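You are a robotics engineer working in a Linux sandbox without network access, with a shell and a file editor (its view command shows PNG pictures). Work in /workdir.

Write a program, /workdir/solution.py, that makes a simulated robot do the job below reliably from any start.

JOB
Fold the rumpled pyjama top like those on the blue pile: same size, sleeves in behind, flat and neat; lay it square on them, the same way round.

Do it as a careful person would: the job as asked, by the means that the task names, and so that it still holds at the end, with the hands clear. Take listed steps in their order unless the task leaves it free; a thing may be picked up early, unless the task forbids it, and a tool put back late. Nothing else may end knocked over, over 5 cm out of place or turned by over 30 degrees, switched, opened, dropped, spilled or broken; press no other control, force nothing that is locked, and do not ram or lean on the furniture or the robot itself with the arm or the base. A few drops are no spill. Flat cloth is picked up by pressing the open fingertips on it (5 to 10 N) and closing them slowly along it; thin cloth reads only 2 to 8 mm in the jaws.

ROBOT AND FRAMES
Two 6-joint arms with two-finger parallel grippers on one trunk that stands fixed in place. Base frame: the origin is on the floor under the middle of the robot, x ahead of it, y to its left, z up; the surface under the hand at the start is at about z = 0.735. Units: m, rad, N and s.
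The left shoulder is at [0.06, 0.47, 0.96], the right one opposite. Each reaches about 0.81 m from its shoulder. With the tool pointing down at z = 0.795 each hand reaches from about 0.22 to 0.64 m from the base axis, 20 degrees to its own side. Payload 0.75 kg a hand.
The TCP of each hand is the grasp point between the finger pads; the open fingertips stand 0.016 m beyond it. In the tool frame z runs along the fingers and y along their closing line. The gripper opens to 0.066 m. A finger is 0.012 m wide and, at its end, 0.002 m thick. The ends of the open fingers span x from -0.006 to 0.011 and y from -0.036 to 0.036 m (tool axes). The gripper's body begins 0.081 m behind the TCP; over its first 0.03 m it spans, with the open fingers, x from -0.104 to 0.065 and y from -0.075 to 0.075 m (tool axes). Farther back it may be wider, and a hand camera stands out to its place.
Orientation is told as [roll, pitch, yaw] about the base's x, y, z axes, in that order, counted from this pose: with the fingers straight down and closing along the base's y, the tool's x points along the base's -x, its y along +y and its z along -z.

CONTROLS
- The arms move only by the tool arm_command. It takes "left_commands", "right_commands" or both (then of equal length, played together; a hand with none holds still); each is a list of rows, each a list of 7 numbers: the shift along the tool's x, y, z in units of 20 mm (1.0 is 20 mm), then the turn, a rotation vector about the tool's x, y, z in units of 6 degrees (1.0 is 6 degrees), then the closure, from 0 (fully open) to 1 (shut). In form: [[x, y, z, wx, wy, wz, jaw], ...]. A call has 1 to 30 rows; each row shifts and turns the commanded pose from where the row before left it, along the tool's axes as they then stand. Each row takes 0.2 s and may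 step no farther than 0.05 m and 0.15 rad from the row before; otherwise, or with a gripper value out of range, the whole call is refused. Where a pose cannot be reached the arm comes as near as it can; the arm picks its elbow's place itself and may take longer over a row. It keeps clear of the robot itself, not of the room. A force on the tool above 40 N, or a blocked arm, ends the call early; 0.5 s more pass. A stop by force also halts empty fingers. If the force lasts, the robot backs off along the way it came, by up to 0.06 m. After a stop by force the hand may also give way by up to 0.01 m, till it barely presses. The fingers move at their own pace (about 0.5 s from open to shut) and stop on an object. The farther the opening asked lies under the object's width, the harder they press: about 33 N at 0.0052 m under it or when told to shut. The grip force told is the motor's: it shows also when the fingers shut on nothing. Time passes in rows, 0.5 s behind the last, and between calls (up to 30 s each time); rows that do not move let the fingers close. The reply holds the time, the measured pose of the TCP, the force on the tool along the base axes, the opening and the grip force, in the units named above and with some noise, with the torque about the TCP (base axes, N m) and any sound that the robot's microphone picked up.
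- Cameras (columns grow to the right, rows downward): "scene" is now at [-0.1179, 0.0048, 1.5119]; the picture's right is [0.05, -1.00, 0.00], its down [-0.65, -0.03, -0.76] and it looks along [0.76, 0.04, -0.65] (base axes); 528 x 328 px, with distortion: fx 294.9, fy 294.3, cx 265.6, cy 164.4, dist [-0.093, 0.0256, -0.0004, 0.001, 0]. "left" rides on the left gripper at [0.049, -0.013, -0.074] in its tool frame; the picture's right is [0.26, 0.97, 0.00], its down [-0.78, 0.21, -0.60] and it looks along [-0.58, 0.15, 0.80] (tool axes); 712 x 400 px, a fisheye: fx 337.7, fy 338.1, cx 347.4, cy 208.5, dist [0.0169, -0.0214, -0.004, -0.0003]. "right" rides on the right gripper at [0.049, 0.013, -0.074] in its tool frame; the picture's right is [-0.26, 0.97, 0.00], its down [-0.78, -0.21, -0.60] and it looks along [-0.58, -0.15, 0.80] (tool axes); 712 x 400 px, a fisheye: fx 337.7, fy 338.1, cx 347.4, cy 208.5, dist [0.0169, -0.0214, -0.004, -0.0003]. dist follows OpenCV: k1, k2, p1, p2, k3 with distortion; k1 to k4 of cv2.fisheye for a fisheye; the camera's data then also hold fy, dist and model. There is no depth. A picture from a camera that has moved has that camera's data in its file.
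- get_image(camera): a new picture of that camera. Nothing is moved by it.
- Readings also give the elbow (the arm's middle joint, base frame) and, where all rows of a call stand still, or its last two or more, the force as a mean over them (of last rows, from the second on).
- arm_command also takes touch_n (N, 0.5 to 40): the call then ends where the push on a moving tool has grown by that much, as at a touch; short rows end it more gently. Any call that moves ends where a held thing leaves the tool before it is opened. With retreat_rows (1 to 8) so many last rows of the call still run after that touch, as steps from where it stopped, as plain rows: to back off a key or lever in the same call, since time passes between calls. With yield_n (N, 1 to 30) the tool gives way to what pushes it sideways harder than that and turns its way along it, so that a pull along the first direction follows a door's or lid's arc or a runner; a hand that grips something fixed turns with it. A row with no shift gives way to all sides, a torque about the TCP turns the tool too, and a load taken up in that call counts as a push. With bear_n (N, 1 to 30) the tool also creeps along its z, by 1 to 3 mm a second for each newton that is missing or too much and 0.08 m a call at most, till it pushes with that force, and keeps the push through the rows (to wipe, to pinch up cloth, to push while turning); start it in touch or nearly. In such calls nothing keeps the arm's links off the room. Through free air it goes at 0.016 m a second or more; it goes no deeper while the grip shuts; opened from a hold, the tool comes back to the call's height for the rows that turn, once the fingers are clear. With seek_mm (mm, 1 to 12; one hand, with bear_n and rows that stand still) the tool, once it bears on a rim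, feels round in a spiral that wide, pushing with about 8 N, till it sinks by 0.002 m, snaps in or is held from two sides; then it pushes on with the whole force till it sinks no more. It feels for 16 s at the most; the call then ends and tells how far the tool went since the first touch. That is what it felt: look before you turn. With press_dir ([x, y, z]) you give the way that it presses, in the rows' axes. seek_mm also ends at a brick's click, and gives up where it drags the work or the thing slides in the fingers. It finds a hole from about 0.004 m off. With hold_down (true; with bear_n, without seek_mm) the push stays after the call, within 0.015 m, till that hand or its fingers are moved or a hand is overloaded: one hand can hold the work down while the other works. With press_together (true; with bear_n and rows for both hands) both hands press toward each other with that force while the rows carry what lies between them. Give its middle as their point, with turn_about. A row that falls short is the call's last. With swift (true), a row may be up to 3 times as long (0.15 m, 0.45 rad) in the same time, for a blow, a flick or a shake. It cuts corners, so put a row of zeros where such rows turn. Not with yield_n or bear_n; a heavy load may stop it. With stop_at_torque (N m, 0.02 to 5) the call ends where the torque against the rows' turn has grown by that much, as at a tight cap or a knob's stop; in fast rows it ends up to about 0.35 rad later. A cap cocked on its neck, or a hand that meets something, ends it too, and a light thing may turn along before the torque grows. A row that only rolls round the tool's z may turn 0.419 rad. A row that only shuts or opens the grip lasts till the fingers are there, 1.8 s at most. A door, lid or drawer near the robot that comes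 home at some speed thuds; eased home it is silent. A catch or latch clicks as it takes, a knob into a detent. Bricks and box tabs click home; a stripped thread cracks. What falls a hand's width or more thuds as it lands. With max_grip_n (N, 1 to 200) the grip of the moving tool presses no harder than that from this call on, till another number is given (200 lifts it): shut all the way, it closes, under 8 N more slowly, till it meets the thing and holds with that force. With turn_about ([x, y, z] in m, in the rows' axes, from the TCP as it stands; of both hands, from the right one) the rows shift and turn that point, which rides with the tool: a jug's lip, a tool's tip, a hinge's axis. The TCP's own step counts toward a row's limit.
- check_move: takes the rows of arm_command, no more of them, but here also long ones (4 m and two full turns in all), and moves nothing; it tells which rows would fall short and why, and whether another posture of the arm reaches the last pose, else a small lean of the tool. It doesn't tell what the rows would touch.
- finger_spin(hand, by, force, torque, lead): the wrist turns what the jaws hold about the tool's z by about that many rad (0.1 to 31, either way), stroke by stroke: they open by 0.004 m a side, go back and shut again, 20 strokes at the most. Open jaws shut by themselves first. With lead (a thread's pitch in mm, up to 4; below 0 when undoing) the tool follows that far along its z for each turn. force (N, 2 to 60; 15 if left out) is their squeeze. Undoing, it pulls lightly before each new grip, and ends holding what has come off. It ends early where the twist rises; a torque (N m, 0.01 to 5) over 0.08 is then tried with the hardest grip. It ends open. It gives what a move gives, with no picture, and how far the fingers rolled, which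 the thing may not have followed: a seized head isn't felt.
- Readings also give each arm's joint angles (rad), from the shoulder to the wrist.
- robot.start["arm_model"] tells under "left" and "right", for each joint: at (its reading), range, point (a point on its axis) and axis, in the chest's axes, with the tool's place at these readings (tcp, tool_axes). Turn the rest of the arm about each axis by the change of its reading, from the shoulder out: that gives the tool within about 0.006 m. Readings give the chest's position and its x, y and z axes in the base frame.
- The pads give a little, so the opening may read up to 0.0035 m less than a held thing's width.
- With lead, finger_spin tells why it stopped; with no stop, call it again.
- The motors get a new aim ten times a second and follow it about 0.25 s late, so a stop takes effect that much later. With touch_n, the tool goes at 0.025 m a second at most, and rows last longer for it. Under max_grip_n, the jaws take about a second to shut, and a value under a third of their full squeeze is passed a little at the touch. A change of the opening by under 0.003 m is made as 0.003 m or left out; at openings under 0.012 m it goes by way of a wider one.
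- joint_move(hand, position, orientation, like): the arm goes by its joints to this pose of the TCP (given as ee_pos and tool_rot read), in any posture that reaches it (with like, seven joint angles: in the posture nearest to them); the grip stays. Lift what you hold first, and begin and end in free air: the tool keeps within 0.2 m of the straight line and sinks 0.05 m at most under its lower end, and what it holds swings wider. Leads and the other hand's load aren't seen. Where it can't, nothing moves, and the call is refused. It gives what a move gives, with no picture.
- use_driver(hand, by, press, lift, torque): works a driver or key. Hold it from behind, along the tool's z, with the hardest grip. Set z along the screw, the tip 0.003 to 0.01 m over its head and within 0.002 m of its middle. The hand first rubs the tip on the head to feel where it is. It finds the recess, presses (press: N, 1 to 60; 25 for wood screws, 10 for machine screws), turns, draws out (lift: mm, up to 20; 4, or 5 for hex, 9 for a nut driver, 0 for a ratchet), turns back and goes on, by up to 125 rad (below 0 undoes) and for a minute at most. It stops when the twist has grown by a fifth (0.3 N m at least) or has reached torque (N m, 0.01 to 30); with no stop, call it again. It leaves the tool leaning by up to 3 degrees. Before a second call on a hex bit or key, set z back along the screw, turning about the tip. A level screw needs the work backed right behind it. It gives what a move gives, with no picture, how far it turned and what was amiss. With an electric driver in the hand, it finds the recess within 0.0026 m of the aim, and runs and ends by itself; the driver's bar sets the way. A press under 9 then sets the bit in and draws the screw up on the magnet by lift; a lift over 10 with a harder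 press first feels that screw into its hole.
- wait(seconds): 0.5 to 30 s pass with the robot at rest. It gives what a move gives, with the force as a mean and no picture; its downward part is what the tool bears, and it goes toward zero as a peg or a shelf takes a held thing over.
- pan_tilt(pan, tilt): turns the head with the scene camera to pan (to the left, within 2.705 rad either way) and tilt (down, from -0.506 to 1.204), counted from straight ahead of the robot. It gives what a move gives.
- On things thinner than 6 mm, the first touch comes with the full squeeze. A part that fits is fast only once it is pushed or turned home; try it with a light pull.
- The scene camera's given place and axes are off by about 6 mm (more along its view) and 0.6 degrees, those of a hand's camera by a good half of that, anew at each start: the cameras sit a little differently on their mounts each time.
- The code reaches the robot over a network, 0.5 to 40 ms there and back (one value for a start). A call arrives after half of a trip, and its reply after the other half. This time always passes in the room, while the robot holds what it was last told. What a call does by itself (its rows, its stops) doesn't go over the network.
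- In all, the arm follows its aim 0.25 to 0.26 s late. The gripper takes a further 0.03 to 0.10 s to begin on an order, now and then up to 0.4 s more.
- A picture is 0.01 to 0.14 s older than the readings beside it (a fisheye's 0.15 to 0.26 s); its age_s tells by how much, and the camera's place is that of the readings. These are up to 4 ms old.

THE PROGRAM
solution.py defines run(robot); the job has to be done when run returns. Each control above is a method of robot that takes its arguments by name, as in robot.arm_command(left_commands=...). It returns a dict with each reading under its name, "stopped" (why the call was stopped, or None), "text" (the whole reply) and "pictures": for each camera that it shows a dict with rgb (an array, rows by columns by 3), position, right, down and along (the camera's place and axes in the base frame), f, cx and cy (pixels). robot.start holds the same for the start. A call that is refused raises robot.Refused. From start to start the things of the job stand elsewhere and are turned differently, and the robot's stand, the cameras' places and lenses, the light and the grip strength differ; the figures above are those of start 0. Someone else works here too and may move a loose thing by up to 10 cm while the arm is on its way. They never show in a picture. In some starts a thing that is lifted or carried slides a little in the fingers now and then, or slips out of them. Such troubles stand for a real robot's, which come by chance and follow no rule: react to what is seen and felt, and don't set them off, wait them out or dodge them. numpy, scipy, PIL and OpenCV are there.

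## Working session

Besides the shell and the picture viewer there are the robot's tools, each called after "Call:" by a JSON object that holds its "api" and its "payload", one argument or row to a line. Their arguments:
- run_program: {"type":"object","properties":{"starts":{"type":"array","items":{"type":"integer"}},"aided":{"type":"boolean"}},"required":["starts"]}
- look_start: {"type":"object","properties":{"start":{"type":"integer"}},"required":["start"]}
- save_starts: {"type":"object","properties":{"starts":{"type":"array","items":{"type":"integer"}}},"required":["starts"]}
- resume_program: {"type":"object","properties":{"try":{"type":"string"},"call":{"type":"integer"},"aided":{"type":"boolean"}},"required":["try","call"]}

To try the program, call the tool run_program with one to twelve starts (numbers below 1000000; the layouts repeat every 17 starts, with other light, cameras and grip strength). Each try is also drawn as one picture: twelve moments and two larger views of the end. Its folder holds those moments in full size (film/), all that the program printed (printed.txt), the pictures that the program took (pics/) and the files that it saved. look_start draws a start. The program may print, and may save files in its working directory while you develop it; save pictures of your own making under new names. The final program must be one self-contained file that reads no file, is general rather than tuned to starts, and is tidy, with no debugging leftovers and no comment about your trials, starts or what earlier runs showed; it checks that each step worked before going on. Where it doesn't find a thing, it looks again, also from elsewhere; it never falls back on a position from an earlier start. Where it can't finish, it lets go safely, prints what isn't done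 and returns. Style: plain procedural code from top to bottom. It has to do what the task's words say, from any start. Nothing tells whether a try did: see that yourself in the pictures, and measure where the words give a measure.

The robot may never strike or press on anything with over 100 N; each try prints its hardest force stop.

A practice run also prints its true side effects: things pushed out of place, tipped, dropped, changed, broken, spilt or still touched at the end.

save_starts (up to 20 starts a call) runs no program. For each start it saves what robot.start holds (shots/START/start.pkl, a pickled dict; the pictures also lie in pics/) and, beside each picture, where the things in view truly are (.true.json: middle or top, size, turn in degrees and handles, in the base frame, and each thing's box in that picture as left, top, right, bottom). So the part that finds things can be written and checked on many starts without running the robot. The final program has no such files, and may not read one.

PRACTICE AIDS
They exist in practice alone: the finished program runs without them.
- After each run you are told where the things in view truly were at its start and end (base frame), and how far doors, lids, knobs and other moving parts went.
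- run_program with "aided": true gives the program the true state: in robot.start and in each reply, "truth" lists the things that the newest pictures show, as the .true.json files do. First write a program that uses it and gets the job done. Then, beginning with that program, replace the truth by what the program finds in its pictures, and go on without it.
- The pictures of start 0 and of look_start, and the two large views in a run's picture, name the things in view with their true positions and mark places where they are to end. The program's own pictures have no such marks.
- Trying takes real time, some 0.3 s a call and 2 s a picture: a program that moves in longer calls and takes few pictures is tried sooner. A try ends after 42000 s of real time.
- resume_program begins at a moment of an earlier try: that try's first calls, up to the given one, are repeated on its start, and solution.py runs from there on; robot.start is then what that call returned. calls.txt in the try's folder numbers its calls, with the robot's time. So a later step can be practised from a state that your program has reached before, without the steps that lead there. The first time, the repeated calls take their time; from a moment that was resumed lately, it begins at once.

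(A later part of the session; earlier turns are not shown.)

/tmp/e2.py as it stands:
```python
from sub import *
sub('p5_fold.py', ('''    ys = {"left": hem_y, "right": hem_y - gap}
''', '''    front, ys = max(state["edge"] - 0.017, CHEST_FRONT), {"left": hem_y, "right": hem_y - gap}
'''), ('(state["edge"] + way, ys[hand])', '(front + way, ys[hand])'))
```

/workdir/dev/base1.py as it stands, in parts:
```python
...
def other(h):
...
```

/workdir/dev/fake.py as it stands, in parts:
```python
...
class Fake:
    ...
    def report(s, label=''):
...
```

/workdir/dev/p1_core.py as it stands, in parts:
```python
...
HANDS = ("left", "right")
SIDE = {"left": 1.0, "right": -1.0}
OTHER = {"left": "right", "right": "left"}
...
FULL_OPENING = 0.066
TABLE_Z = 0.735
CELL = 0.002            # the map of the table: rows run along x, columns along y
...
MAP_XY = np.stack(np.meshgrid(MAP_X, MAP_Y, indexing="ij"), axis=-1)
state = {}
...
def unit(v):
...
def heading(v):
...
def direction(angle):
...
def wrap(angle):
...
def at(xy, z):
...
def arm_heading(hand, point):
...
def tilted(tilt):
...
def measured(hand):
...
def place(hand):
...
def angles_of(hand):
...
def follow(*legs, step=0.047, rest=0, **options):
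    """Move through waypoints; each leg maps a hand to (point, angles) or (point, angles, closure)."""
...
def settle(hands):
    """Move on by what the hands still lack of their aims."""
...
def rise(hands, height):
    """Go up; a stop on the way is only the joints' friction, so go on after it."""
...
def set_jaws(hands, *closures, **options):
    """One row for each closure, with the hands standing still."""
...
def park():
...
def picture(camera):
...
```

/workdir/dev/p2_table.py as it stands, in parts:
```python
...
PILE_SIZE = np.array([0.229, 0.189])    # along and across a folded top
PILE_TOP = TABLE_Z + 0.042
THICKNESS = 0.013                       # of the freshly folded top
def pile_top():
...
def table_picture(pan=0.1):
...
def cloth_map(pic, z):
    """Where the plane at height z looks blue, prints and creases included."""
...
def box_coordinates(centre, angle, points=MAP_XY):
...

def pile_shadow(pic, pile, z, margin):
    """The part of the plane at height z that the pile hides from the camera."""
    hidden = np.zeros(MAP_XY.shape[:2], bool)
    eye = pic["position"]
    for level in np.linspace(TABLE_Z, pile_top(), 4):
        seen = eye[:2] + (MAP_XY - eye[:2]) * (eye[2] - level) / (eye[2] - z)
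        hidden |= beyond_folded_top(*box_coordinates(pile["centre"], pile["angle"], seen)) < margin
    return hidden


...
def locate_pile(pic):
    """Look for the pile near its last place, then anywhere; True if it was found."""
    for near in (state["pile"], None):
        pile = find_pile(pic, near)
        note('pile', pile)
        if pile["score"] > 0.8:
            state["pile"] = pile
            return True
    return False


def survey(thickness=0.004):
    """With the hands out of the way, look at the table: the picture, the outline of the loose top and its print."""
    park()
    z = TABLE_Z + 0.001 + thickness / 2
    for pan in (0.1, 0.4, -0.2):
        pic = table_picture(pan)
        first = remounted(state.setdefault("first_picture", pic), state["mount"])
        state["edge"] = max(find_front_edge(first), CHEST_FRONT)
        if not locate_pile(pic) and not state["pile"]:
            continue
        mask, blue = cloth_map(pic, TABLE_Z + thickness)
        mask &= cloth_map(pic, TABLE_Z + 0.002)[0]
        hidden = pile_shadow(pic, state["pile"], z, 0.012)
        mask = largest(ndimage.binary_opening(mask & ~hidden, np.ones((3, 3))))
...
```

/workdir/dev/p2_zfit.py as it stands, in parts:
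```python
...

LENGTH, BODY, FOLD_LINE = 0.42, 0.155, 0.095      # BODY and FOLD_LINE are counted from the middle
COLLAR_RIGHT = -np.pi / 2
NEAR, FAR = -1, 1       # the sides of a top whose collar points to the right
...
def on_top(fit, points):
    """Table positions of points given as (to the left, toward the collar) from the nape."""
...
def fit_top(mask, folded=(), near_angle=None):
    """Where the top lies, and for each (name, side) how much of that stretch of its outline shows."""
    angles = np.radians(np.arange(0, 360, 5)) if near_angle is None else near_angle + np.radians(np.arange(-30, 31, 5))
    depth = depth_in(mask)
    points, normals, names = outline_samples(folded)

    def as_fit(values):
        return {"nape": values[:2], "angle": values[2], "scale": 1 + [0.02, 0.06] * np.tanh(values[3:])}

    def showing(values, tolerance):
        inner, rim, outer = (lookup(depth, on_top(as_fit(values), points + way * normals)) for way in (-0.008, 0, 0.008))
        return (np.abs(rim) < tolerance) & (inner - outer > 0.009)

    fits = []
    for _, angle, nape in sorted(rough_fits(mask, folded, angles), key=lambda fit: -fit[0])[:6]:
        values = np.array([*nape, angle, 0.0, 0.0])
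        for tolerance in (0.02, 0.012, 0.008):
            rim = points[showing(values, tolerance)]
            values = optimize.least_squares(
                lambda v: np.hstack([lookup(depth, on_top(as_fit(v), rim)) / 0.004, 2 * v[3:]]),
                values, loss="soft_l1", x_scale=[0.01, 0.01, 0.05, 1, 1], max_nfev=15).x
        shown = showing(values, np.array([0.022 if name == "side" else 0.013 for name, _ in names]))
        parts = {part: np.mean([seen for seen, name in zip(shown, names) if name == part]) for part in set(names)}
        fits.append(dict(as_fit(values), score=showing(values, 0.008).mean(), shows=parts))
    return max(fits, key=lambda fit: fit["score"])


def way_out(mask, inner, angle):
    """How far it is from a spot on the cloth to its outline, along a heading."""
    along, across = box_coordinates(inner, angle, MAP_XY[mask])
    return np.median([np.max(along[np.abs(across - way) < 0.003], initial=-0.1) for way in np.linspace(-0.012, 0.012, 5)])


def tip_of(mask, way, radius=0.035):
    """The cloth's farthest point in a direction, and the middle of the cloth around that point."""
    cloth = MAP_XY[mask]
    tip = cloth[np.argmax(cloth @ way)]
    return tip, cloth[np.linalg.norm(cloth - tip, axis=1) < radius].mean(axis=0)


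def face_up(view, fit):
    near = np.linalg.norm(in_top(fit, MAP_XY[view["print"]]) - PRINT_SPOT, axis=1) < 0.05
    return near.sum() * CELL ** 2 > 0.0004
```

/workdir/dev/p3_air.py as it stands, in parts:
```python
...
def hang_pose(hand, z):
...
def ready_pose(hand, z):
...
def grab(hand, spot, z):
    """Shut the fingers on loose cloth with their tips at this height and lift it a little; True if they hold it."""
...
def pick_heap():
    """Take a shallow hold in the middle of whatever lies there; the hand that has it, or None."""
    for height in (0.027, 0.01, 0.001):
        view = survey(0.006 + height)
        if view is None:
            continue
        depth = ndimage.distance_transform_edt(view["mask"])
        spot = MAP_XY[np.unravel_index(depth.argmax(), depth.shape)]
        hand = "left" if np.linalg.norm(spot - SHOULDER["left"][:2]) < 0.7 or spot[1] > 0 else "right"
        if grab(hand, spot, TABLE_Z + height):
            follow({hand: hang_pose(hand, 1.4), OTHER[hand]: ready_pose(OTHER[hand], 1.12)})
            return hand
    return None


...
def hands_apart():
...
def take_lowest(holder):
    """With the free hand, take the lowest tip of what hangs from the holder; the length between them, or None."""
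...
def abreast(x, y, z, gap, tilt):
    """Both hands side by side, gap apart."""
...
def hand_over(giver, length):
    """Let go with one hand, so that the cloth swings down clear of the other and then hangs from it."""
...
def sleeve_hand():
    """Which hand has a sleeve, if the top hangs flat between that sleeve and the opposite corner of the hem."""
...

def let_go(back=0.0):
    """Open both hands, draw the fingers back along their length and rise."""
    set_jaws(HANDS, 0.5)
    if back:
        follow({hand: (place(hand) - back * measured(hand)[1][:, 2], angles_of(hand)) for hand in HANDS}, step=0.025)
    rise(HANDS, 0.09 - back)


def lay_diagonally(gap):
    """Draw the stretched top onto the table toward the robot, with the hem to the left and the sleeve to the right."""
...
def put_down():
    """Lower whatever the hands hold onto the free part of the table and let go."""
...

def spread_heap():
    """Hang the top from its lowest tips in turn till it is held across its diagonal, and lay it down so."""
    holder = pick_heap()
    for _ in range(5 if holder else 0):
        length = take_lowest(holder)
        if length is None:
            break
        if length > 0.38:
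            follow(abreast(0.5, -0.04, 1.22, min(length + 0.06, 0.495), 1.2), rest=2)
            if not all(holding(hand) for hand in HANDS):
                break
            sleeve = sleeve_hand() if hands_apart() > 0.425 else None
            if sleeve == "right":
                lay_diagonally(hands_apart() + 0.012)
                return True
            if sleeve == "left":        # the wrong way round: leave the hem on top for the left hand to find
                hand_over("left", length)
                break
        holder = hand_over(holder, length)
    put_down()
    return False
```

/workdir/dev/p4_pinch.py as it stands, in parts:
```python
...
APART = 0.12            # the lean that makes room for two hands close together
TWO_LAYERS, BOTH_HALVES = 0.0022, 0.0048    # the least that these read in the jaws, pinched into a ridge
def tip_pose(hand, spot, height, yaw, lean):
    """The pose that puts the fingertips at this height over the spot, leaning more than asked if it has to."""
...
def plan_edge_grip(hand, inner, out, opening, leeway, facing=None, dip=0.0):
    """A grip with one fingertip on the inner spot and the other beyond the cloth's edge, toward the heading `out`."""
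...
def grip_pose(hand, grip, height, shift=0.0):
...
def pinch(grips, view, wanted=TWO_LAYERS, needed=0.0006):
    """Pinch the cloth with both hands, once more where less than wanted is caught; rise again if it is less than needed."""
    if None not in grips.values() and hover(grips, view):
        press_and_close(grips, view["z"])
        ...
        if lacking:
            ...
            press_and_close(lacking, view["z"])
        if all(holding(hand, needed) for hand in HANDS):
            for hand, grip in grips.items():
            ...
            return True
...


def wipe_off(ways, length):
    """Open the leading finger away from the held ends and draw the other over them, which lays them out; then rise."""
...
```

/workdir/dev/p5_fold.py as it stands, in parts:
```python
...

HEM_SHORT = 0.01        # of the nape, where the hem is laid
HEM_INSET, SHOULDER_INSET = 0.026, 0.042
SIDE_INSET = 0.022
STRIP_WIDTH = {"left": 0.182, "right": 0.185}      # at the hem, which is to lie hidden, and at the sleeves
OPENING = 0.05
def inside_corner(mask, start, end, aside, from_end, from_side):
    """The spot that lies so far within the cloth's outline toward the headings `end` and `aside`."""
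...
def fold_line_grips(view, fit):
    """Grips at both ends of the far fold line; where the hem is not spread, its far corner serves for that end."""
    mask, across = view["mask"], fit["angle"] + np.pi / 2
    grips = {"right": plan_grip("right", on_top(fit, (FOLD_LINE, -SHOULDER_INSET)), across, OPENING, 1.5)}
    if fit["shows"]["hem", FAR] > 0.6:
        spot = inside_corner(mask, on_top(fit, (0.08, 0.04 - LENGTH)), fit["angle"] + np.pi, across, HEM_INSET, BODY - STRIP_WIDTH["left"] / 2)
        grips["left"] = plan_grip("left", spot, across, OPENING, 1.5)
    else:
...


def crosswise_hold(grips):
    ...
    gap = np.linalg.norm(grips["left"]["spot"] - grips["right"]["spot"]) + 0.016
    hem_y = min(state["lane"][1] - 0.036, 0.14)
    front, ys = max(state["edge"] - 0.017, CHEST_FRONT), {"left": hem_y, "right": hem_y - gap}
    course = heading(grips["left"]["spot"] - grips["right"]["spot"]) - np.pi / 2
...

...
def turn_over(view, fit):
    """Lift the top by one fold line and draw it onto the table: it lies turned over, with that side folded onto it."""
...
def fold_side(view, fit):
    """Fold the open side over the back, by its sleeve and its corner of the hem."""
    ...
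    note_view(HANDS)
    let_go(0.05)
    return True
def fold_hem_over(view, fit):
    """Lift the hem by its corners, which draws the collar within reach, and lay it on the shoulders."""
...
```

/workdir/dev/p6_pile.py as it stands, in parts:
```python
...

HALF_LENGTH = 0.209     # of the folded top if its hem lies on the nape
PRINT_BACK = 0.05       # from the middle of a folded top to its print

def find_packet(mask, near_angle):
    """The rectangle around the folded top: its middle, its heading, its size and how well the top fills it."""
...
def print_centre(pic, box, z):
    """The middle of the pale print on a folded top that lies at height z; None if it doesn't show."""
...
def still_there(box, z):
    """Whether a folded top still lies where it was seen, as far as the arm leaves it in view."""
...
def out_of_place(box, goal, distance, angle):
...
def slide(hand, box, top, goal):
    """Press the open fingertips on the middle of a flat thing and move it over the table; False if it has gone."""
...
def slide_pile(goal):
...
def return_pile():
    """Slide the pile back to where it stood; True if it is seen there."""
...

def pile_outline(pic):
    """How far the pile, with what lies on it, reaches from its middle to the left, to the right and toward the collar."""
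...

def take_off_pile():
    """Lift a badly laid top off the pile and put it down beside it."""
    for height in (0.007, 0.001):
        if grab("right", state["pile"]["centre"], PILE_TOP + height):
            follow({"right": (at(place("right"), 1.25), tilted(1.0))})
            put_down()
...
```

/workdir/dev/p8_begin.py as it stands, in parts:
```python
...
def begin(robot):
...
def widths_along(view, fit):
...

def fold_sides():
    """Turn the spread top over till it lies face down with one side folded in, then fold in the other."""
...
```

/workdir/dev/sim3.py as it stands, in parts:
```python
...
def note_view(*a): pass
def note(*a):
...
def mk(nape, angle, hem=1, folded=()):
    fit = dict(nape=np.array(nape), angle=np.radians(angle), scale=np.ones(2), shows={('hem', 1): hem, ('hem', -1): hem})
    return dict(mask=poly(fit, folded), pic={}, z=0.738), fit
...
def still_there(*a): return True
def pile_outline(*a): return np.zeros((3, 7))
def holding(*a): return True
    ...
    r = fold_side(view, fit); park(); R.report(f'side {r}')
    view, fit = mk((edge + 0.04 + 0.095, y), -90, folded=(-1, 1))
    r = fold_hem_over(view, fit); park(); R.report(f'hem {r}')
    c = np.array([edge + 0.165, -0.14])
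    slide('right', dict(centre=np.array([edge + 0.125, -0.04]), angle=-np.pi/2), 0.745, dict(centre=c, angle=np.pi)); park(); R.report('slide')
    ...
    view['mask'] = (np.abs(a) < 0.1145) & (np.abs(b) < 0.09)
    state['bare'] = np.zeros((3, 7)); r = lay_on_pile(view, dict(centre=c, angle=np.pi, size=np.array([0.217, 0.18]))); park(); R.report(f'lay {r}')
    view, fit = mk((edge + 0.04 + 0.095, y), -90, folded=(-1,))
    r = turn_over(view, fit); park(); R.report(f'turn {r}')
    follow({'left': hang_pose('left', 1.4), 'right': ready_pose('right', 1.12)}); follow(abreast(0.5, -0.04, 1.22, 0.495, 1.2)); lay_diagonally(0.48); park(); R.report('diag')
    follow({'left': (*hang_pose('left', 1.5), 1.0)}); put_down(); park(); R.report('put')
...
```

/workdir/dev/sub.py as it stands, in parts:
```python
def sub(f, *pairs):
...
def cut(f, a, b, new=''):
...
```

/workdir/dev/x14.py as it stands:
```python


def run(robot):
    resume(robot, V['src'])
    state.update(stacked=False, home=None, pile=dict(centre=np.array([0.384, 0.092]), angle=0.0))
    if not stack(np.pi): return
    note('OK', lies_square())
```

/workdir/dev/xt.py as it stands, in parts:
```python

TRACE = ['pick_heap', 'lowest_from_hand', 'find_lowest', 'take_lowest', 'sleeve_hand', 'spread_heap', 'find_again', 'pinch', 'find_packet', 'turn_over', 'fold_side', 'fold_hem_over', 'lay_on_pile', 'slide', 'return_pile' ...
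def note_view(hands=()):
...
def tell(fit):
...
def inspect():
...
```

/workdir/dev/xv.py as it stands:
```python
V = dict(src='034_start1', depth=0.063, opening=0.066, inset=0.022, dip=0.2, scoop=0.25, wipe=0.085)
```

View /workdir/pics/a.png

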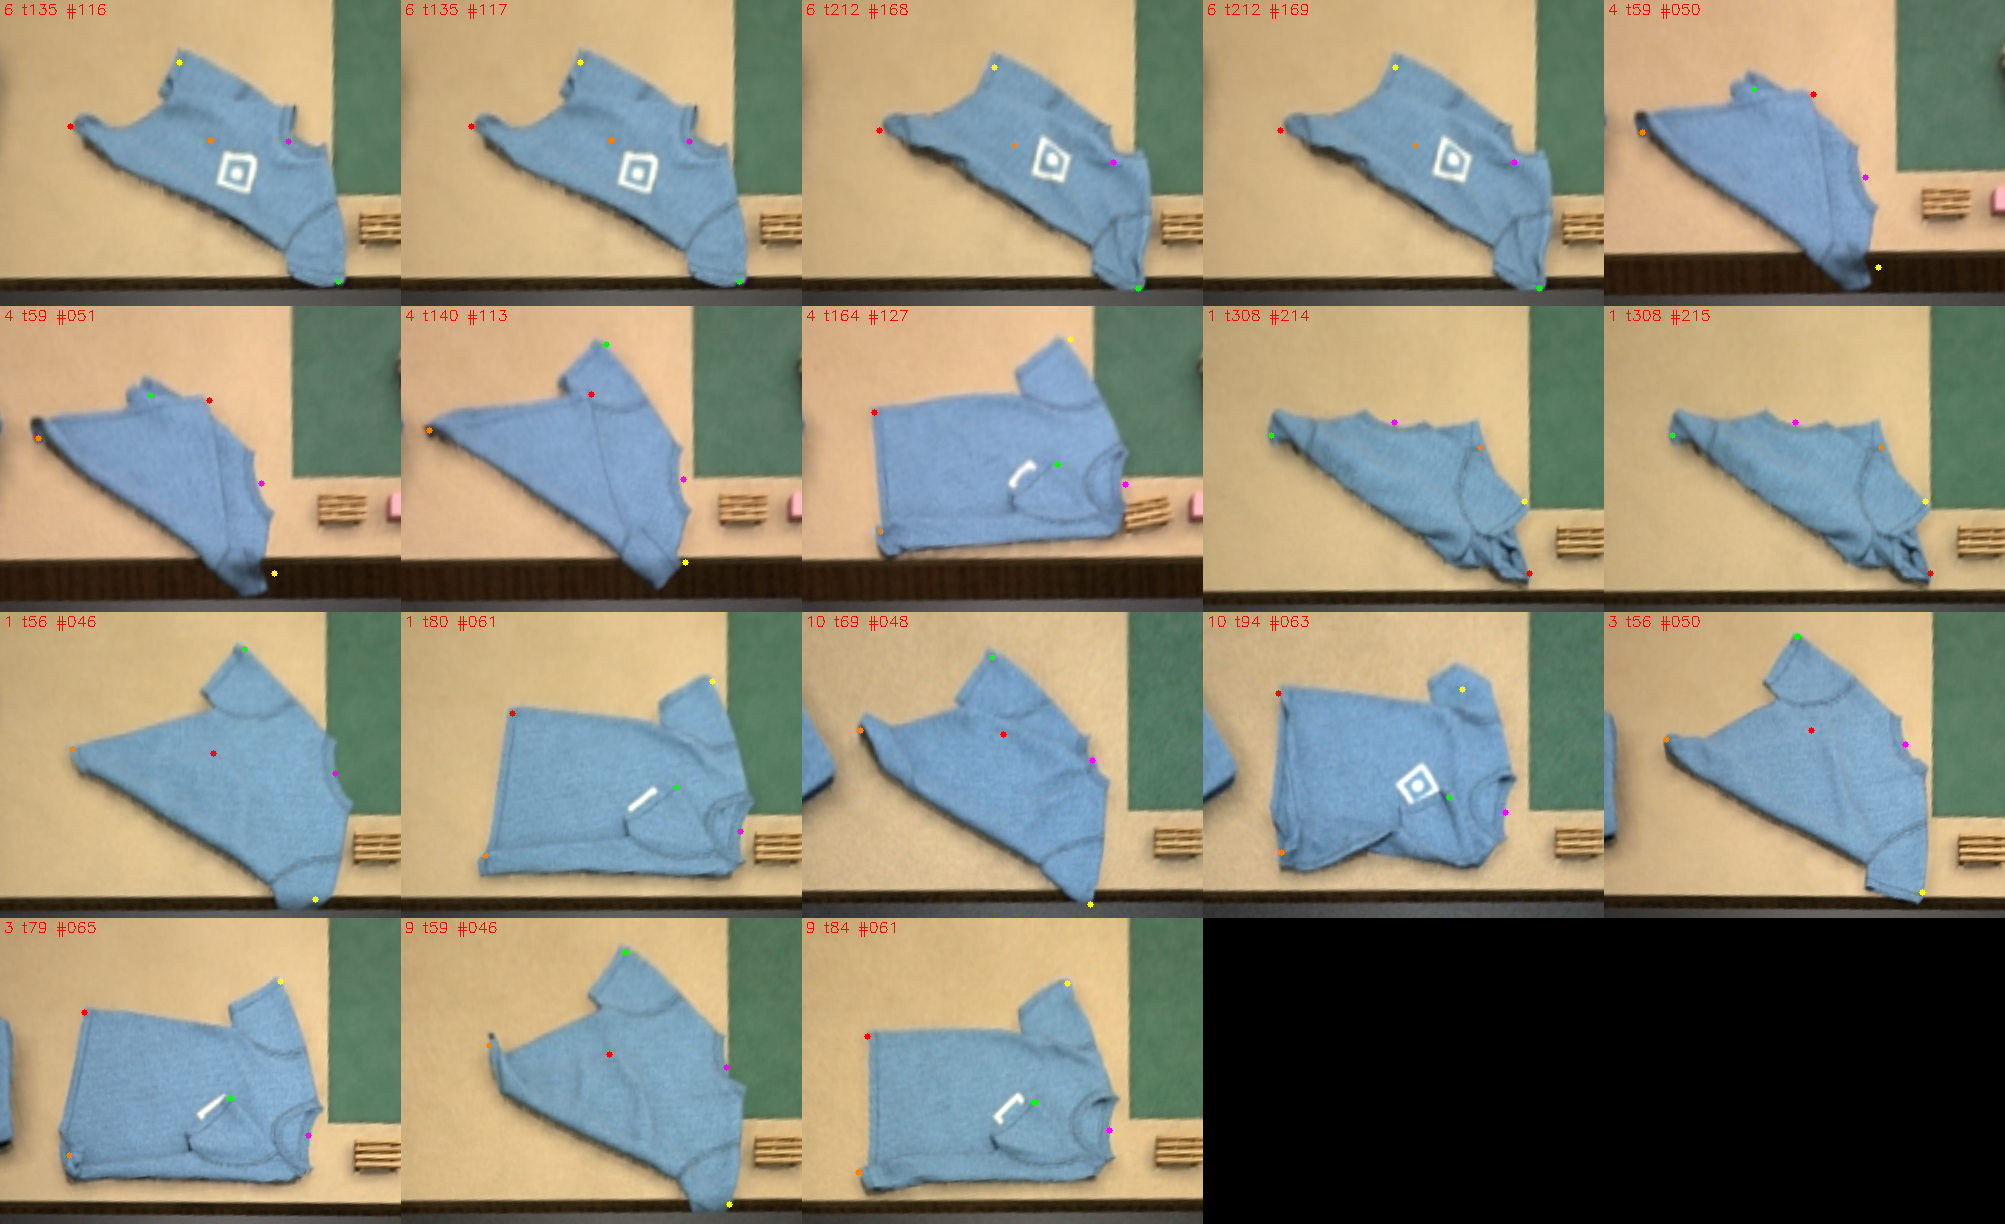

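```bash
cd /workdir/dev; cat > /tmp/e.py <<'EOF'
from sub import *
# --- pile pose
sub('p2_table.py', ('def pile_shadow(', '''def way_out(mask, inner, angle):
    """How far it is from a spot on the cloth to its outline, along a heading."""
    along, across = box_coordinates(inner, angle, MAP_XY[mask])
    return np.median([np.max(along[np.abs(across - way) < 0.003], initial=-0.1) for way in np.linspace(-0.012, 0.012, 5)])


def outline_of(pic, box):
    """How far the pile and what lies on it reach from the box's middle lines: toward the collar, left, back and right."""
    mask = cloth_map(pic, pile_top() - 0.004)[0] & cloth_map(pic, pile_top() - 0.03)[0]
    labels, _ = ndimage.label(ndimage.binary_opening(mask, np.ones((3, 3))))
    mask = mask & (labels == labels.flat[np.linalg.norm(MAP_XY - box["centre"], axis=-1).argmin()])
    return np.array([[way_out(mask, box["centre"] + step * direction(angle + np.pi / 2), angle) for step in steps]
                     for angle, steps in zip(box["angle"] + np.arange(4) * np.pi / 2, OUTLINE_STEPS)])


def fitted_to_outline(pic, pile):
    """The pile's place taken from its edges, where these are all in view."""
    for _ in range(2):
        reach = outline_of(pic, pile)
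        ahead, left, back, right = reach.mean(axis=1)
        size = np.array([ahead + back + NECKLINE, left + right])
        if (np.abs(size - SEEN_SIZE) > 0.03).any():
            break
        turn = np.mean([np.polyfit(steps, side, 1)[0] for steps, side in zip(OUTLINE_STEPS[1:], reach[1:])])
        shift = (ahead + NECKLINE - back) * direction(pile["angle"]) + (left - right) * direction(pile["angle"] + np.pi / 2)
        pile = dict(pile, centre=pile["centre"] + shift / 2, angle=pile["angle"] - turn, size=size)
    return pile


def pile_shadow('''),
 ('''            state["pile"] = pile
''', '''            state["pile"] = fitted_to_outline(pic, pile)
            note('fine', state["pile"])
'''),
 ('''PILE_TOP = TABLE_Z''', '''SEEN_SIZE = np.array([0.212, 0.177])    # the same between the edges that the camera makes out
NECKLINE = 0.012                        # from the tips of the collar to the mean of that edge
OUTLINE_STEPS = np.outer([0.06, 0.075, 0.06, 0.075], np.linspace(-1, 1, 7))
PILE_TOP = TABLE_Z'''))
cut('p2_zfit.py', 'def way_out(', 'def tip_of(')
sub('p2_zfit.py', ('LENGTH, BODY, FOLD_LINE = 0.42, 0.155, 0.095 ', 'LENGTH, BODY, FOLD_LINE = 0.42, 0.155, 0.09  '))

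# --- air
cut('p3_air.py', 'def spread_heap(', '', '''def spread(holder):
    """Hang the top from its lowest tips in turn till it is held across its diagonal; True if it was then laid out."""
    follow({holder: hang_pose(holder, 1.4), OTHER[holder]: ready_pose(OTHER[holder], 1.12)})
    for takes_left in range(3, -1, -1):
        length = take_lowest(holder)
        if length is None:
            break
        if length > 0.36:
            follow(abreast(0.5, -0.04, 1.22, min(length + 0.06, 0.495), 1.2), rest=2)
            if not all(holding(hand) for hand in HANDS):
                break
            sleeve = sleeve_hand() if hands_apart() > 0.425 else None
            if sleeve == "left":        # the wrong way round: leave the hem on top for the left hand to find
                hand_over("left", length)
                break
            if sleeve == "right" or takes_left < 2:
                lay_diagonally(hands_apart() + 0.012)
                return True
        holder = hand_over(holder, length)
    put_down()
    return False
''')
sub('p3_air.py', ('''            follow({hand: hang_pose(hand, 1.4), OTHER[hand]: ready_pose(OTHER[hand], 1.12)})
''', ''),
 ('''def let_go(back=0.0):
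    """Open both hands, draw the fingers back along their length and rise."""
    set_jaws(HANDS, 0.5)
    if back:
        follow({hand: (place(hand) - back * measured(hand)[1][:, 2], angles_of(hand)) for hand in HANDS}, step=0.025)
    rise(HANDS, 0.09 - back)''', '''def let_go(hands=HANDS, back=0.0):
    """Open the hands, draw the fingers back along their length and rise."""
    set_jaws(hands, 0.5)
    if back:
        follow({hand: (place(hand) - back * measured(hand)[1][:, 2], angles_of(hand)) for hand in hands}, step=0.025)
    rise(hands, 0.09 - back)'''))

# --- pinch
sub('p4_pinch.py', ('''"""Pinch the cloth with both hands, once more where less than wanted is caught; rise again if it is less than needed."""''',
 '''"""Pinch the cloth, once more where less than wanted is caught; let go and rise if it is still less than needed."""'''),
 ('if all(holding(hand, needed) for hand in HANDS):', 'if all(holding(hand, needed) for hand in grips):'),
 ('''            return True
    let_go()
    return False
''', '''            return True
    let_go(grips)
    return False


def pick_far_tip():
    """With the right hand take the far tip of a top that lies spread, which is mostly a sleeve; that hand, or None."""
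    view = survey()
    if view is None:
        return None
    tip, inner = tip_of(view["mask"], direction(-0.35))
    grip = plan_edge_grip("right", tip + 0.032 * unit(inner - tip), heading(tip - inner), 0.042, 1.5)
    if not pinch({"right": grip}, view, wanted=0.0006):
        return None
    rise(["right"], 0.15)
    return "right"
'''))

# --- fold
sub('p5_fold.py', ('HEM_SHORT = 0.01  ', 'HEM_SHORT = 0.022 '),
 ('HEM_INSET, SHOULDER_INSET = 0.026, 0.042', 'HEM_INSET, SHOULDER_INSET = 0.026, 0.042\nRIDGE = 0.009           # a fold comes to lie so much farther in than it was pinched'),
 ('{"left": 0.182, "right": 0.185}', '{"left": 0.184, "right": 0.19}'),
 ('let_go(0.05)', 'let_go(back=0.05)'),
 ('on_top(fit, (FOLD_LINE, -SHOULDER_INSET))', 'on_top(fit, (FOLD_LINE + RIDGE - 0.02 * closed, -SHOULDER_INSET))'),
 ('''    if fit["shows"]["hem", FAR] > 0.6:
        spot = inside_corner(mask, on_top(fit, (0.08, 0.04 - LENGTH)), fit["angle"] + np.pi, across, HEM_INSET, BODY - STRIP_WIDTH["left"] / 2)
''', '''    if closed or fit["shows"]["hem", FAR] > 0.6:
        spot = inside_corner(mask, on_top(fit, (0.05, 0.04 - LENGTH)), fit["angle"] + np.pi, across, HEM_INSET,
                             0.011 if closed else BODY - FOLD_LINE - RIDGE / 2)
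'''),
 ('''    mask, across = view["mask"], fit["angle"] + np.pi / 2
    grips = {"right": plan_grip''', '''    mask, across, closed = view["mask"], fit["angle"] + np.pi / 2, FAR in fit["folded"]
    grips = {"right": plan_grip'''),
 ('''    hem_y = min(state["lane"][1] - 0.036, 0.14)
''', '''    hem_y = max(min(state["lane"][1] - 0.036, 0.14), state["lane"][0] + 0.048 + gap)
'''))
sub('p2_zfit.py', ('shows=parts))', 'shows=parts, folded=folded))'))

# --- pile
cut('p6_pile.py', 'def pile_outline(', 'def take_off_pile(', '''def lift_packet(view, packet):
    """Scoop up both corners of the folded top's open end and lift it clear; the grips, or None."""
    end, grips = packet["angle"], {}
    for hand in HANDS:
        aside = end - SIDE[hand] * np.pi / 2
        inner = packet["centre"] + (packet["size"][0] / 2 - SCOOP_DEPTH) * direction(end)
        inner += (way_out(view["mask"], inner, aside) - SIDE_INSET) * direction(aside)
        grip = plan_edge_grip(hand, inner, end, FULL_OPENING, 0.3, SIDE[hand] * np.pi / 2, dip=0.2)
        grips[hand] = grip and dict(grip, scoop=0.25)
    if not pinch(grips, view, BOTH_HALVES, BOTH_HALVES):
        return None
    note_view(HANDS)
    way_back = [{hand: state["aim"][hand] for hand in HANDS}]
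    for way, height in ((0.015, 0.07), (0.06, packet["size"][0] - SCOOP_DEPTH + 0.07)):
        way_back.insert(0, {hand: grip_pose(hand, grip, height, -way * direction(end)) for hand, grip in grips.items()})
        follow(way_back[0], step=0.035)
        if not all(holding(hand, BOTH_HALVES) for hand in HANDS) or height < 0.1 and not still_there(state["pile"], PILE_TOP):
            follow(*way_back[1:], step=0.03)
            wipe_off({hand: direction(end) for hand in HANDS}, 0.066)
            return None
    return grips


def lay_on_pile(packet, grips):
    """Lower the hanging packet's fold onto the pile's and draw the rest over it, front up; again if it lies askew."""
    pile, hanging = state["pile"], packet["size"][0] - SCOOP_DEPTH
    pivot = pile["centre"] + (SEEN_SIZE[0] / 2 - 0.005 - SCOOP_DEPTH) * direction(pile["angle"])

    def over_pile(angle, way, height):
        poses = {}
        for hand, grip in grips.items():
            across = box_coordinates(packet["centre"], packet["angle"], grip["inner"])[1] - 0.003 * SIDE[hand]
            spot = pivot + grip["offset"] + way * direction(angle) - across * direction(angle + np.pi / 2)
            poses[hand] = tip_pose(hand, spot, PILE_TOP - TABLE_Z + height, grip["yaw"] + wrap(angle - packet["angle"] - np.pi),
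                                   0.03 * direction(arm_heading(hand, spot)) + APART * direction(angle - SIDE[hand] * np.pi / 2))
        return poses
    angle, arc = pile["angle"], [(0.005 - hanging, hanging + 0.005), (-0.13, 0.145), (-0.035, 0.05)]
    for attempt in range(3):
        follow(*[over_pile(angle, *step) for step in arc[::-1] if attempt],
               over_pile(angle, 0.01 - hanging, hanging + 0.05), step=0.03, rest=2)
        if not all(holding(hand) for hand in HANDS):
            put_down()
            return False
        settle(HANDS)
        note_view()
        follow(*[over_pile(angle, *step) for step in arc], over_pile(angle, -0.006, 0.022), step=0.025)
        settle(HANDS)
        over = np.maximum(outline_of(picture("scene"), pile) - state["bare"], 0)
        askew = over[1, 4:].mean() - over[3, :3].mean()
        note('over', askew, str(np.round(over * 1000).astype(int).tolist()))
        if abs(askew) < 0.012:
            break
        angle += np.clip(askew / 0.2, -0.15, 0.15)
    wipe_off({hand: direction(angle) for hand in HANDS}, 0.085)
    return True


def lies_square():
    """Whether the top on the pile shows its print over the pile's own, and nothing of it sticks out."""
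    park()
    pic, pile = table_picture(), state["pile"]
    spot = print_centre(pic, pile, pile_top())
    over = outline_of(pic, pile) - state["bare"]
    stray = cloth_map(pic, pile_top())[0] & ~pile_shadow(pic, pile, pile_top(), 0.018)
    stray = ndimage.binary_opening(stray, np.ones((3, 3))).sum() * CELL ** 2
    note('square', spot is not None and np.array(box_coordinates(state["print"], pile["angle"], spot)), stray, str(np.round(over * 1000).astype(int).tolist()))
    inspect()
    if spot is None or np.abs(box_coordinates(state["print"], pile["angle"], spot)).max() > 0.028:
        return False
    return stray < 0.0003 and over.max() < 0.022 and (over[1] + over[3, ::-1]).max() < 0.028


''')
sub('p6_pile.py', ('HALF_LENGTH = 0.209     # of the folded top if its hem lies on the nape\n', 'SCOOP_DEPTH = 0.063     # how much of the open end the fingers gather\n'),
 ('''    for height in (0.007, 0.001):
        if grab("right", state["pile"]["centre"], PILE_TOP + height):
            follow({"right": (at(place("right"), 1.25), tilted(1.0))})''', '''    hand = "right" if state["home"] else "left"
    for height in (0.007, 0.001):
        if grab(hand, state["pile"]["centre"], PILE_TOP + height):
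            follow({hand: (at(place(hand), 1.25), tilted(1.0))})'''))

cut('p8_begin.py', 'def fold_sides(', 'TRACE =', '''def is_neat_strip(view, fit):
    widths = widths_along(view, fit)
    note('widths', widths)
    return fit["score"] > 0.66 and widths[:3].min() > 0.16 and widths.min() > 0.145 and widths.max() < 0.2


def fold():
    """Turn the spread top till it lies face down with one side folded in, fold in the other side and then the hem.

    Returns the heading of its collar, or None."""
    folded = ()
    for _ in range(11):
        view = survey()
        if view is None:
            return None
        fit = fit_top(view["mask"], folded, COLLAR_RIGHT + 0.3 * (not folded))
        tell(fit)
        shows = fit["shows"]
        if FAR in folded:
            if is_neat_strip(view, fit):
                if fold_hem_over(view, fit):
                    return fit["angle"]
                continue
            if fit["score"] < 0.35:
                return None
        elif shows["shoulder", FAR] < 0.6 or shows["sleeve", FAR] < 0.55:
            return None
        elif folded and fit["score"] > 0.72 and fit["scale"][1] > 0.955 and min(shows.values()) > 0.55 and not face_up(view, fit):
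            folded = (NEAR, FAR) if fold_side(view, fit) else folded
            continue
        folded = (NEAR,) if turn_over(view, fit) else folded
    return None


def stack(angle):
    """Bring the folded top and the pile side by side, where both hands reach them, and lay the one on the other."""
    for _ in range(8):
        view = survey(0.014)
        if view is None:
            return False
        packet = find_packet(view["mask"], angle)
        if packet["fill"] < 0.88 or (np.abs(packet["size"] - [0.224, 0.18]) > 0.02).any():
            return False
        angle = packet["angle"]
        beside = {"centre": np.array([state["edge"] + 0.18, -0.135]), "angle": np.pi + 0.05}
        close = {"centre": np.array([state["edge"] + 0.145, 0.11]), "angle": 0.0}
        if out_of_place(packet, beside, 0.035, 0.25):
            if slide("right", packet, TABLE_Z + 0.01, beside):
                angle = beside["angle"]
        elif out_of_place(state["pile"], close, 0.035, 0.25):
            slide_pile(close)
        else:
            state["print"], state["bare"] = print_centre(view["pic"], state["pile"], PILE_TOP), outline_of(view["pic"], state["pile"])
            grips = state["print"] is not None and lift_packet(view, packet)
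            if grips:
                state["stacked"] = lay_on_pile(packet, grips)
                return state["stacked"]
    return False


def run(robot):
    begin(robot)
    done = spread_out = False
    for attempt in range(V['attempts']):
        if state["stacked"] and not take_off_pile():
            break
        if state["home"]:
            return_pile()
        holder = spread_out and pick_far_tip() or pick_heap()
        spread_out = bool(holder) and spread(holder)
        angle = fold() if spread_out else None
        if angle is not None:
            spread_out, done = False, stack(angle) and lies_square()
        if done or state['reading']['t'] > V['time']:
            break
    back = return_pile()
    if not done:
        print("Not done: the top does not lie neatly folded on the pile.")
    if not back:
        print("Not done: the pile is not seen back in its place.")


''')
sub('p8_begin.py', ("'spread_heap'", "'spread', 'pick_far_tip', 'lift_packet'"))
EOF
PYTHONPATH=. python3 /tmp/e.py; sed -i 's/spread_heap/spread/g; s/|ready|/|ready|over |pick_far|lift_pa|/' ev.sh; sed -i 's/spread_heap/spread/' fits.py
python3 - <<'EOF'
s=open('/workdir/dev/sim3.py').read()
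s=s.replace("def pile_outline(*a): return np.zeros((3, 7))","def outline_of(*a): return np.zeros((4, 7))").replace("np.zeros((3, 7)); r = lay_on_pile(view, dict(centre=c, angle=np.pi, size=np.array([0.217, 0.18])))","np.zeros((4, 7)); pk = dict(centre=c, angle=np.pi, size=np.array([0.224, 0.18])); r = lay_on_pile(pk, lift_packet(view, pk))").replace("scale=np.ones(2),","scale=np.ones(2), folded=folded,").replace("c = np.array([edge + 0.165, -0.14])","c = np.array([edge + 0.18, -0.135])")
s=s.replace("    follow({'left': hang_pose","    view, fit = mk((edge + 0.04 + 0.095, y), -90, folded=(-1, 1))\n    r = turn_over(view, fit); park(); R.report(f'unfold {r}')\n    follow({'left': hang_pose")
open('/workdir/dev/sim3.py','w').write(s)
EOF
python3 sim3.py; ./build.sh xr.py xt.py xv.py x14.py
```

```text
== 0.25 -0.25
side True                  t 21.2 elbow=0.527r@17.1 q5=0.528r@10.4 q4=0.851r@10.4 q6=0.974l@7.7 low=0.046r@10.4 wall=0.587l@17.1 q2=2.194l@17.1
hem True                   t 42.7 elbow=0.545r@21.2 q5=0.355r@36.0 q4=0.381r@29.5 q6=1.956r@37.9 low=0.050r@33.0 wall=0.587l@39.0 q2=2.202r@21.2
slide                      t 56.3 elbow=0.508r@42.7 q5=0.967r@46.8 q4=0.025r@42.7 q6=0.724r@42.7 low=0.103r@46.8 wall=0.588l@53.6 q2=2.205r@53.6
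fetch                      t 68.3 elbow=0.509l@65.2 q5=1.034l@59.4 q4=0.012l@59.4 q6=0.051l@59.4 low=0.144l@59.4 wall=0.588l@65.2 q2=2.205r@65.2
return                     t 80.1 elbow=0.503l@68.3 q5=1.052l@68.3 q4=0.029l@68.3 q6=0.058l@68.3 low=0.143l@71.6 wall=0.588l@77.4 q2=2.210r@77.4
lay True                   t 105.9 elbow=0.526l@80.1 q5=0.278r@85.3 q4=0.802r@85.3 q6=2.861r@85.3 low=0.043l@85.3 wall=0.591l@102.2 q2=2.219l@102.2
turn True                  t 126.7 elbow=0.534l@123.2 q5=0.424r@117.1 q4=0.930l@117.1 q6=1.026r@105.9 low=0.089l@117.1 wall=0.588l@123.2 q2=2.198l@123.2
unfold True                t 147.5 elbow=0.531l@144.0 q5=0.429r@137.9 q4=0.894l@137.9 q6=1.006r@126.7 low=0.092l@137.9 wall=0.587l@144.0 q2=2.180l@144.0
diag                       t 162.1 elbow=0.535r@147.5 q5=0.228r@152.5 q4=0.079r@152.5 q6=0.062r@152.5 low=0.114l@152.5 wall=0.588l@159.2 q2=2.203l@159.2
put                        t 176.8 elbow=0.531l@162.1 q5=0.276r@166.2 q4=0.068r@166.2 q6=0.049r@166.2 low=0.129r@166.2 wall=0.588l@173.9 q2=2.216l@162.1
off                        t 194.4 elbow=0.517r@185.0 q5=0.276r@185.0 q4=0.068r@185.0 q6=0.049r@185.0 low=0.126l@185.0 wall=0.588l@191.5 q2=2.203l@191.5
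== 0.3 -0.24
side True                  t 22.0 elbow=0.518r@17.7 q5=0.524r@10.4 q4=0.768r@10.4 q6=1.042l@7.7 low=0.038r@10.4 wall=0.587l@17.7 q2=2.194l@17.7
hem True                   t 43.9 elbow=0.540r@22.0 q5=0.387r@30.5 q4=0.596r@30.5 q6=1.891r@39.1 low=0.032r@27.8 wall=0.589l@40.2 q2=2.200r@22.0
slide                      t 57.5 elbow=0.503r@43.9 q5=1.020r@43.9 q4=0.029r@43.9 q6=0.728r@43.9 low=0.099r@48.0 wall=0.589l@54.8 q2=2.203l@54.8
fetch                      t 69.3 elbow=0.503l@66.2 q5=1.077l@57.5 q4=0.011l@60.6 q6=0.086l@60.6 low=0.144l@60.6 wall=0.588l@66.2 q2=2.203r@66.2
return                     t 80.9 elbow=0.497l@69.3 q5=1.093l@69.3 q4=0.012l@69.3 q6=0.088l@69.3 low=0.156l@72.6 wall=0.588l@78.2 q2=2.203r@78.2
lay True                   t 106.7 elbow=0.519l@80.9 q5=0.266r@86.1 q4=0.752r@86.1 q6=2.927r@86.1 low=0.026l@86.1 wall=0.591l@102.8 q2=2.219l@102.8
turn True                  t 127.7 elbow=0.527l@124.2 q5=0.432r@117.9 q4=1.329l@117.9 q6=1.055r@106.7 low=0.089l@117.9 wall=0.588l@124.2 q2=2.198l@124.2
unfold True                t 148.7 elbow=0.524l@145.2 q5=0.437r@138.9 q4=1.273l@138.9 q6=1.037r@127.7 low=0.093l@138.9 wall=0.587l@145.2 q2=2.177l@145.2
diag                       t 163.3 elbow=0.535r@148.7 q5=0.227r@153.7 q4=0.078r@153.7 q6=0.061r@153.7 low=0.114l@153.7 wall=0.588l@160.4 q2=2.203l@160.4
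put                        t 178.2 elbow=0.531l@163.3 q5=0.269l@167.4 q4=0.052r@167.4 q6=0.036l@167.4 low=0.128r@167.4 wall=0.588l@175.3 q2=2.216l@163.3
off                        t 195.8 elbow=0.506r@186.4 q5=0.358r@186.4 q4=0.033r@186.4 q6=0.025r@186.4 low=0.134l@186.4 wall=0.588l@192.9 q2=2.203l@192.9Traceback (most recent call last):
  File "/tmp/e.py", line 208, in <module>
    cut('p8_begin.py', 'def fold_sides(', 'TRACE =', '''def is_neat_strip(view, fit):
    ~~~^^^^^^^^^^^^^^^^^^^^^^^^^^^^^^^^^^^^^^^^^^^^^^^^^^^^^^^^^^^^^^^^^^^^^^^^^^^^^^
        widths = widths_along(view, fit)
        ^^^^^^^^^^^^^^^^^^^^^^^^^^^^^^^^
    ...<79 lines>...
    
    
    ''')
    ^^^^
  File "/workdir/dev/sub.py", line 8, in cut
    f = '/workdir/dev/' + f; s = open(f).read(); i = s.index(a); j = s.index(b, i) if b else len(s)
                                                                     ~~~~~~~^^^^^^
ValueError: substring not found
```

```bash
cd /workdir/dev; python3 - <<'EOF'
s=open('/tmp/e.py').read()
s='from sub import *\n'+s[s.index("cut('p8_begin.py'"):].replace("'TRACE =', ","'', ").replace("sub('p8_begin.py', (\"'spread_heap'\"","sub('xt.py', (\"'spread_heap'\"").replace('''back in its place.")


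\'\'\')''','''back in its place.")
\'\'\')''')
open('/tmp/e2.py','w').write(s)
EOF
PYTHONPATH=. python3 /tmp/e2.py; head -5 xt.py; ./build.sh xr.py xt.py xv.py x14.py; python3 -m pyflakes ../solution.py 2>/dev/null | head
```

```text
TRACE = ['pick_heap', 'lowest_from_hand', 'find_lowest', 'take_lowest', 'sleeve_hand', 'spread', 'pick_far_tip', 'lift_packet', 'find_again', 'pinch', 'find_packet', 'turn_over', 'fold_side', 'fold_hem_over', 'lay_on_pile', 'slide', 'return_pile']
def note_view(hands=()):
    picture('scene')
```

Call:
{"api": "resume_program", "payload": {
  "try": "034_start1",
  "call": 105,
  "aided": true
}}

```text
start 1: the program ran to its end; ended at 220 s after 32 calls; force stops 0; side effects: pj pile was pushed out of place; picture: runs/036_start1/film.png
truly, at the start (base frame, m): rumpled pyjama top middle [0.464, 0.088, 0.757], its own corners (two of the hem, then the upper outer ends) [[0.418, 0.057, 0.738], [0.467, 0.095, 0.737], [0.507, 0.032, 0.736], [0.402, 0.195, 0.737]], the middle of its top edge [0.504, 0.13, 0.737], 22% lying open; slatted drainer middle [0.32, -0.355, 0.744], turned 0.0 degrees; folded pyjama top middle [0.54, 0.405, 0.766], turned -94.0 degrees; folded pyjama top middle [0.55, 0.404, 0.745], turned -97.0 degrees; pink soap middle [0.32, -0.47, 0.747], turned 0.0 degrees
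truly, at the end (base frame, m): rumpled pyjama top middle [0.386, 0.093, 0.791], its own corners (two of the hem, then the upper outer ends) [[0.487, 0.142, 0.791], [0.49, 0.082, 0.786], [0.386, 0.122, 0.782], [0.415, 0.037, 0.799]], the middle of its top edge [0.478, 0.12, 0.782], 26% lying open; pink soap middle [0.32, -0.47, 0.747], turned 0.0 degrees; soap dish middle [0.32, -0.595, 0.75], turned 0.0 degrees; slatted drainer middle [0.32, -0.355, 0.744], turned 0.0 degrees; soap lid middle [0.32, -0.72, 0.759], turned 0.0 degrees
```

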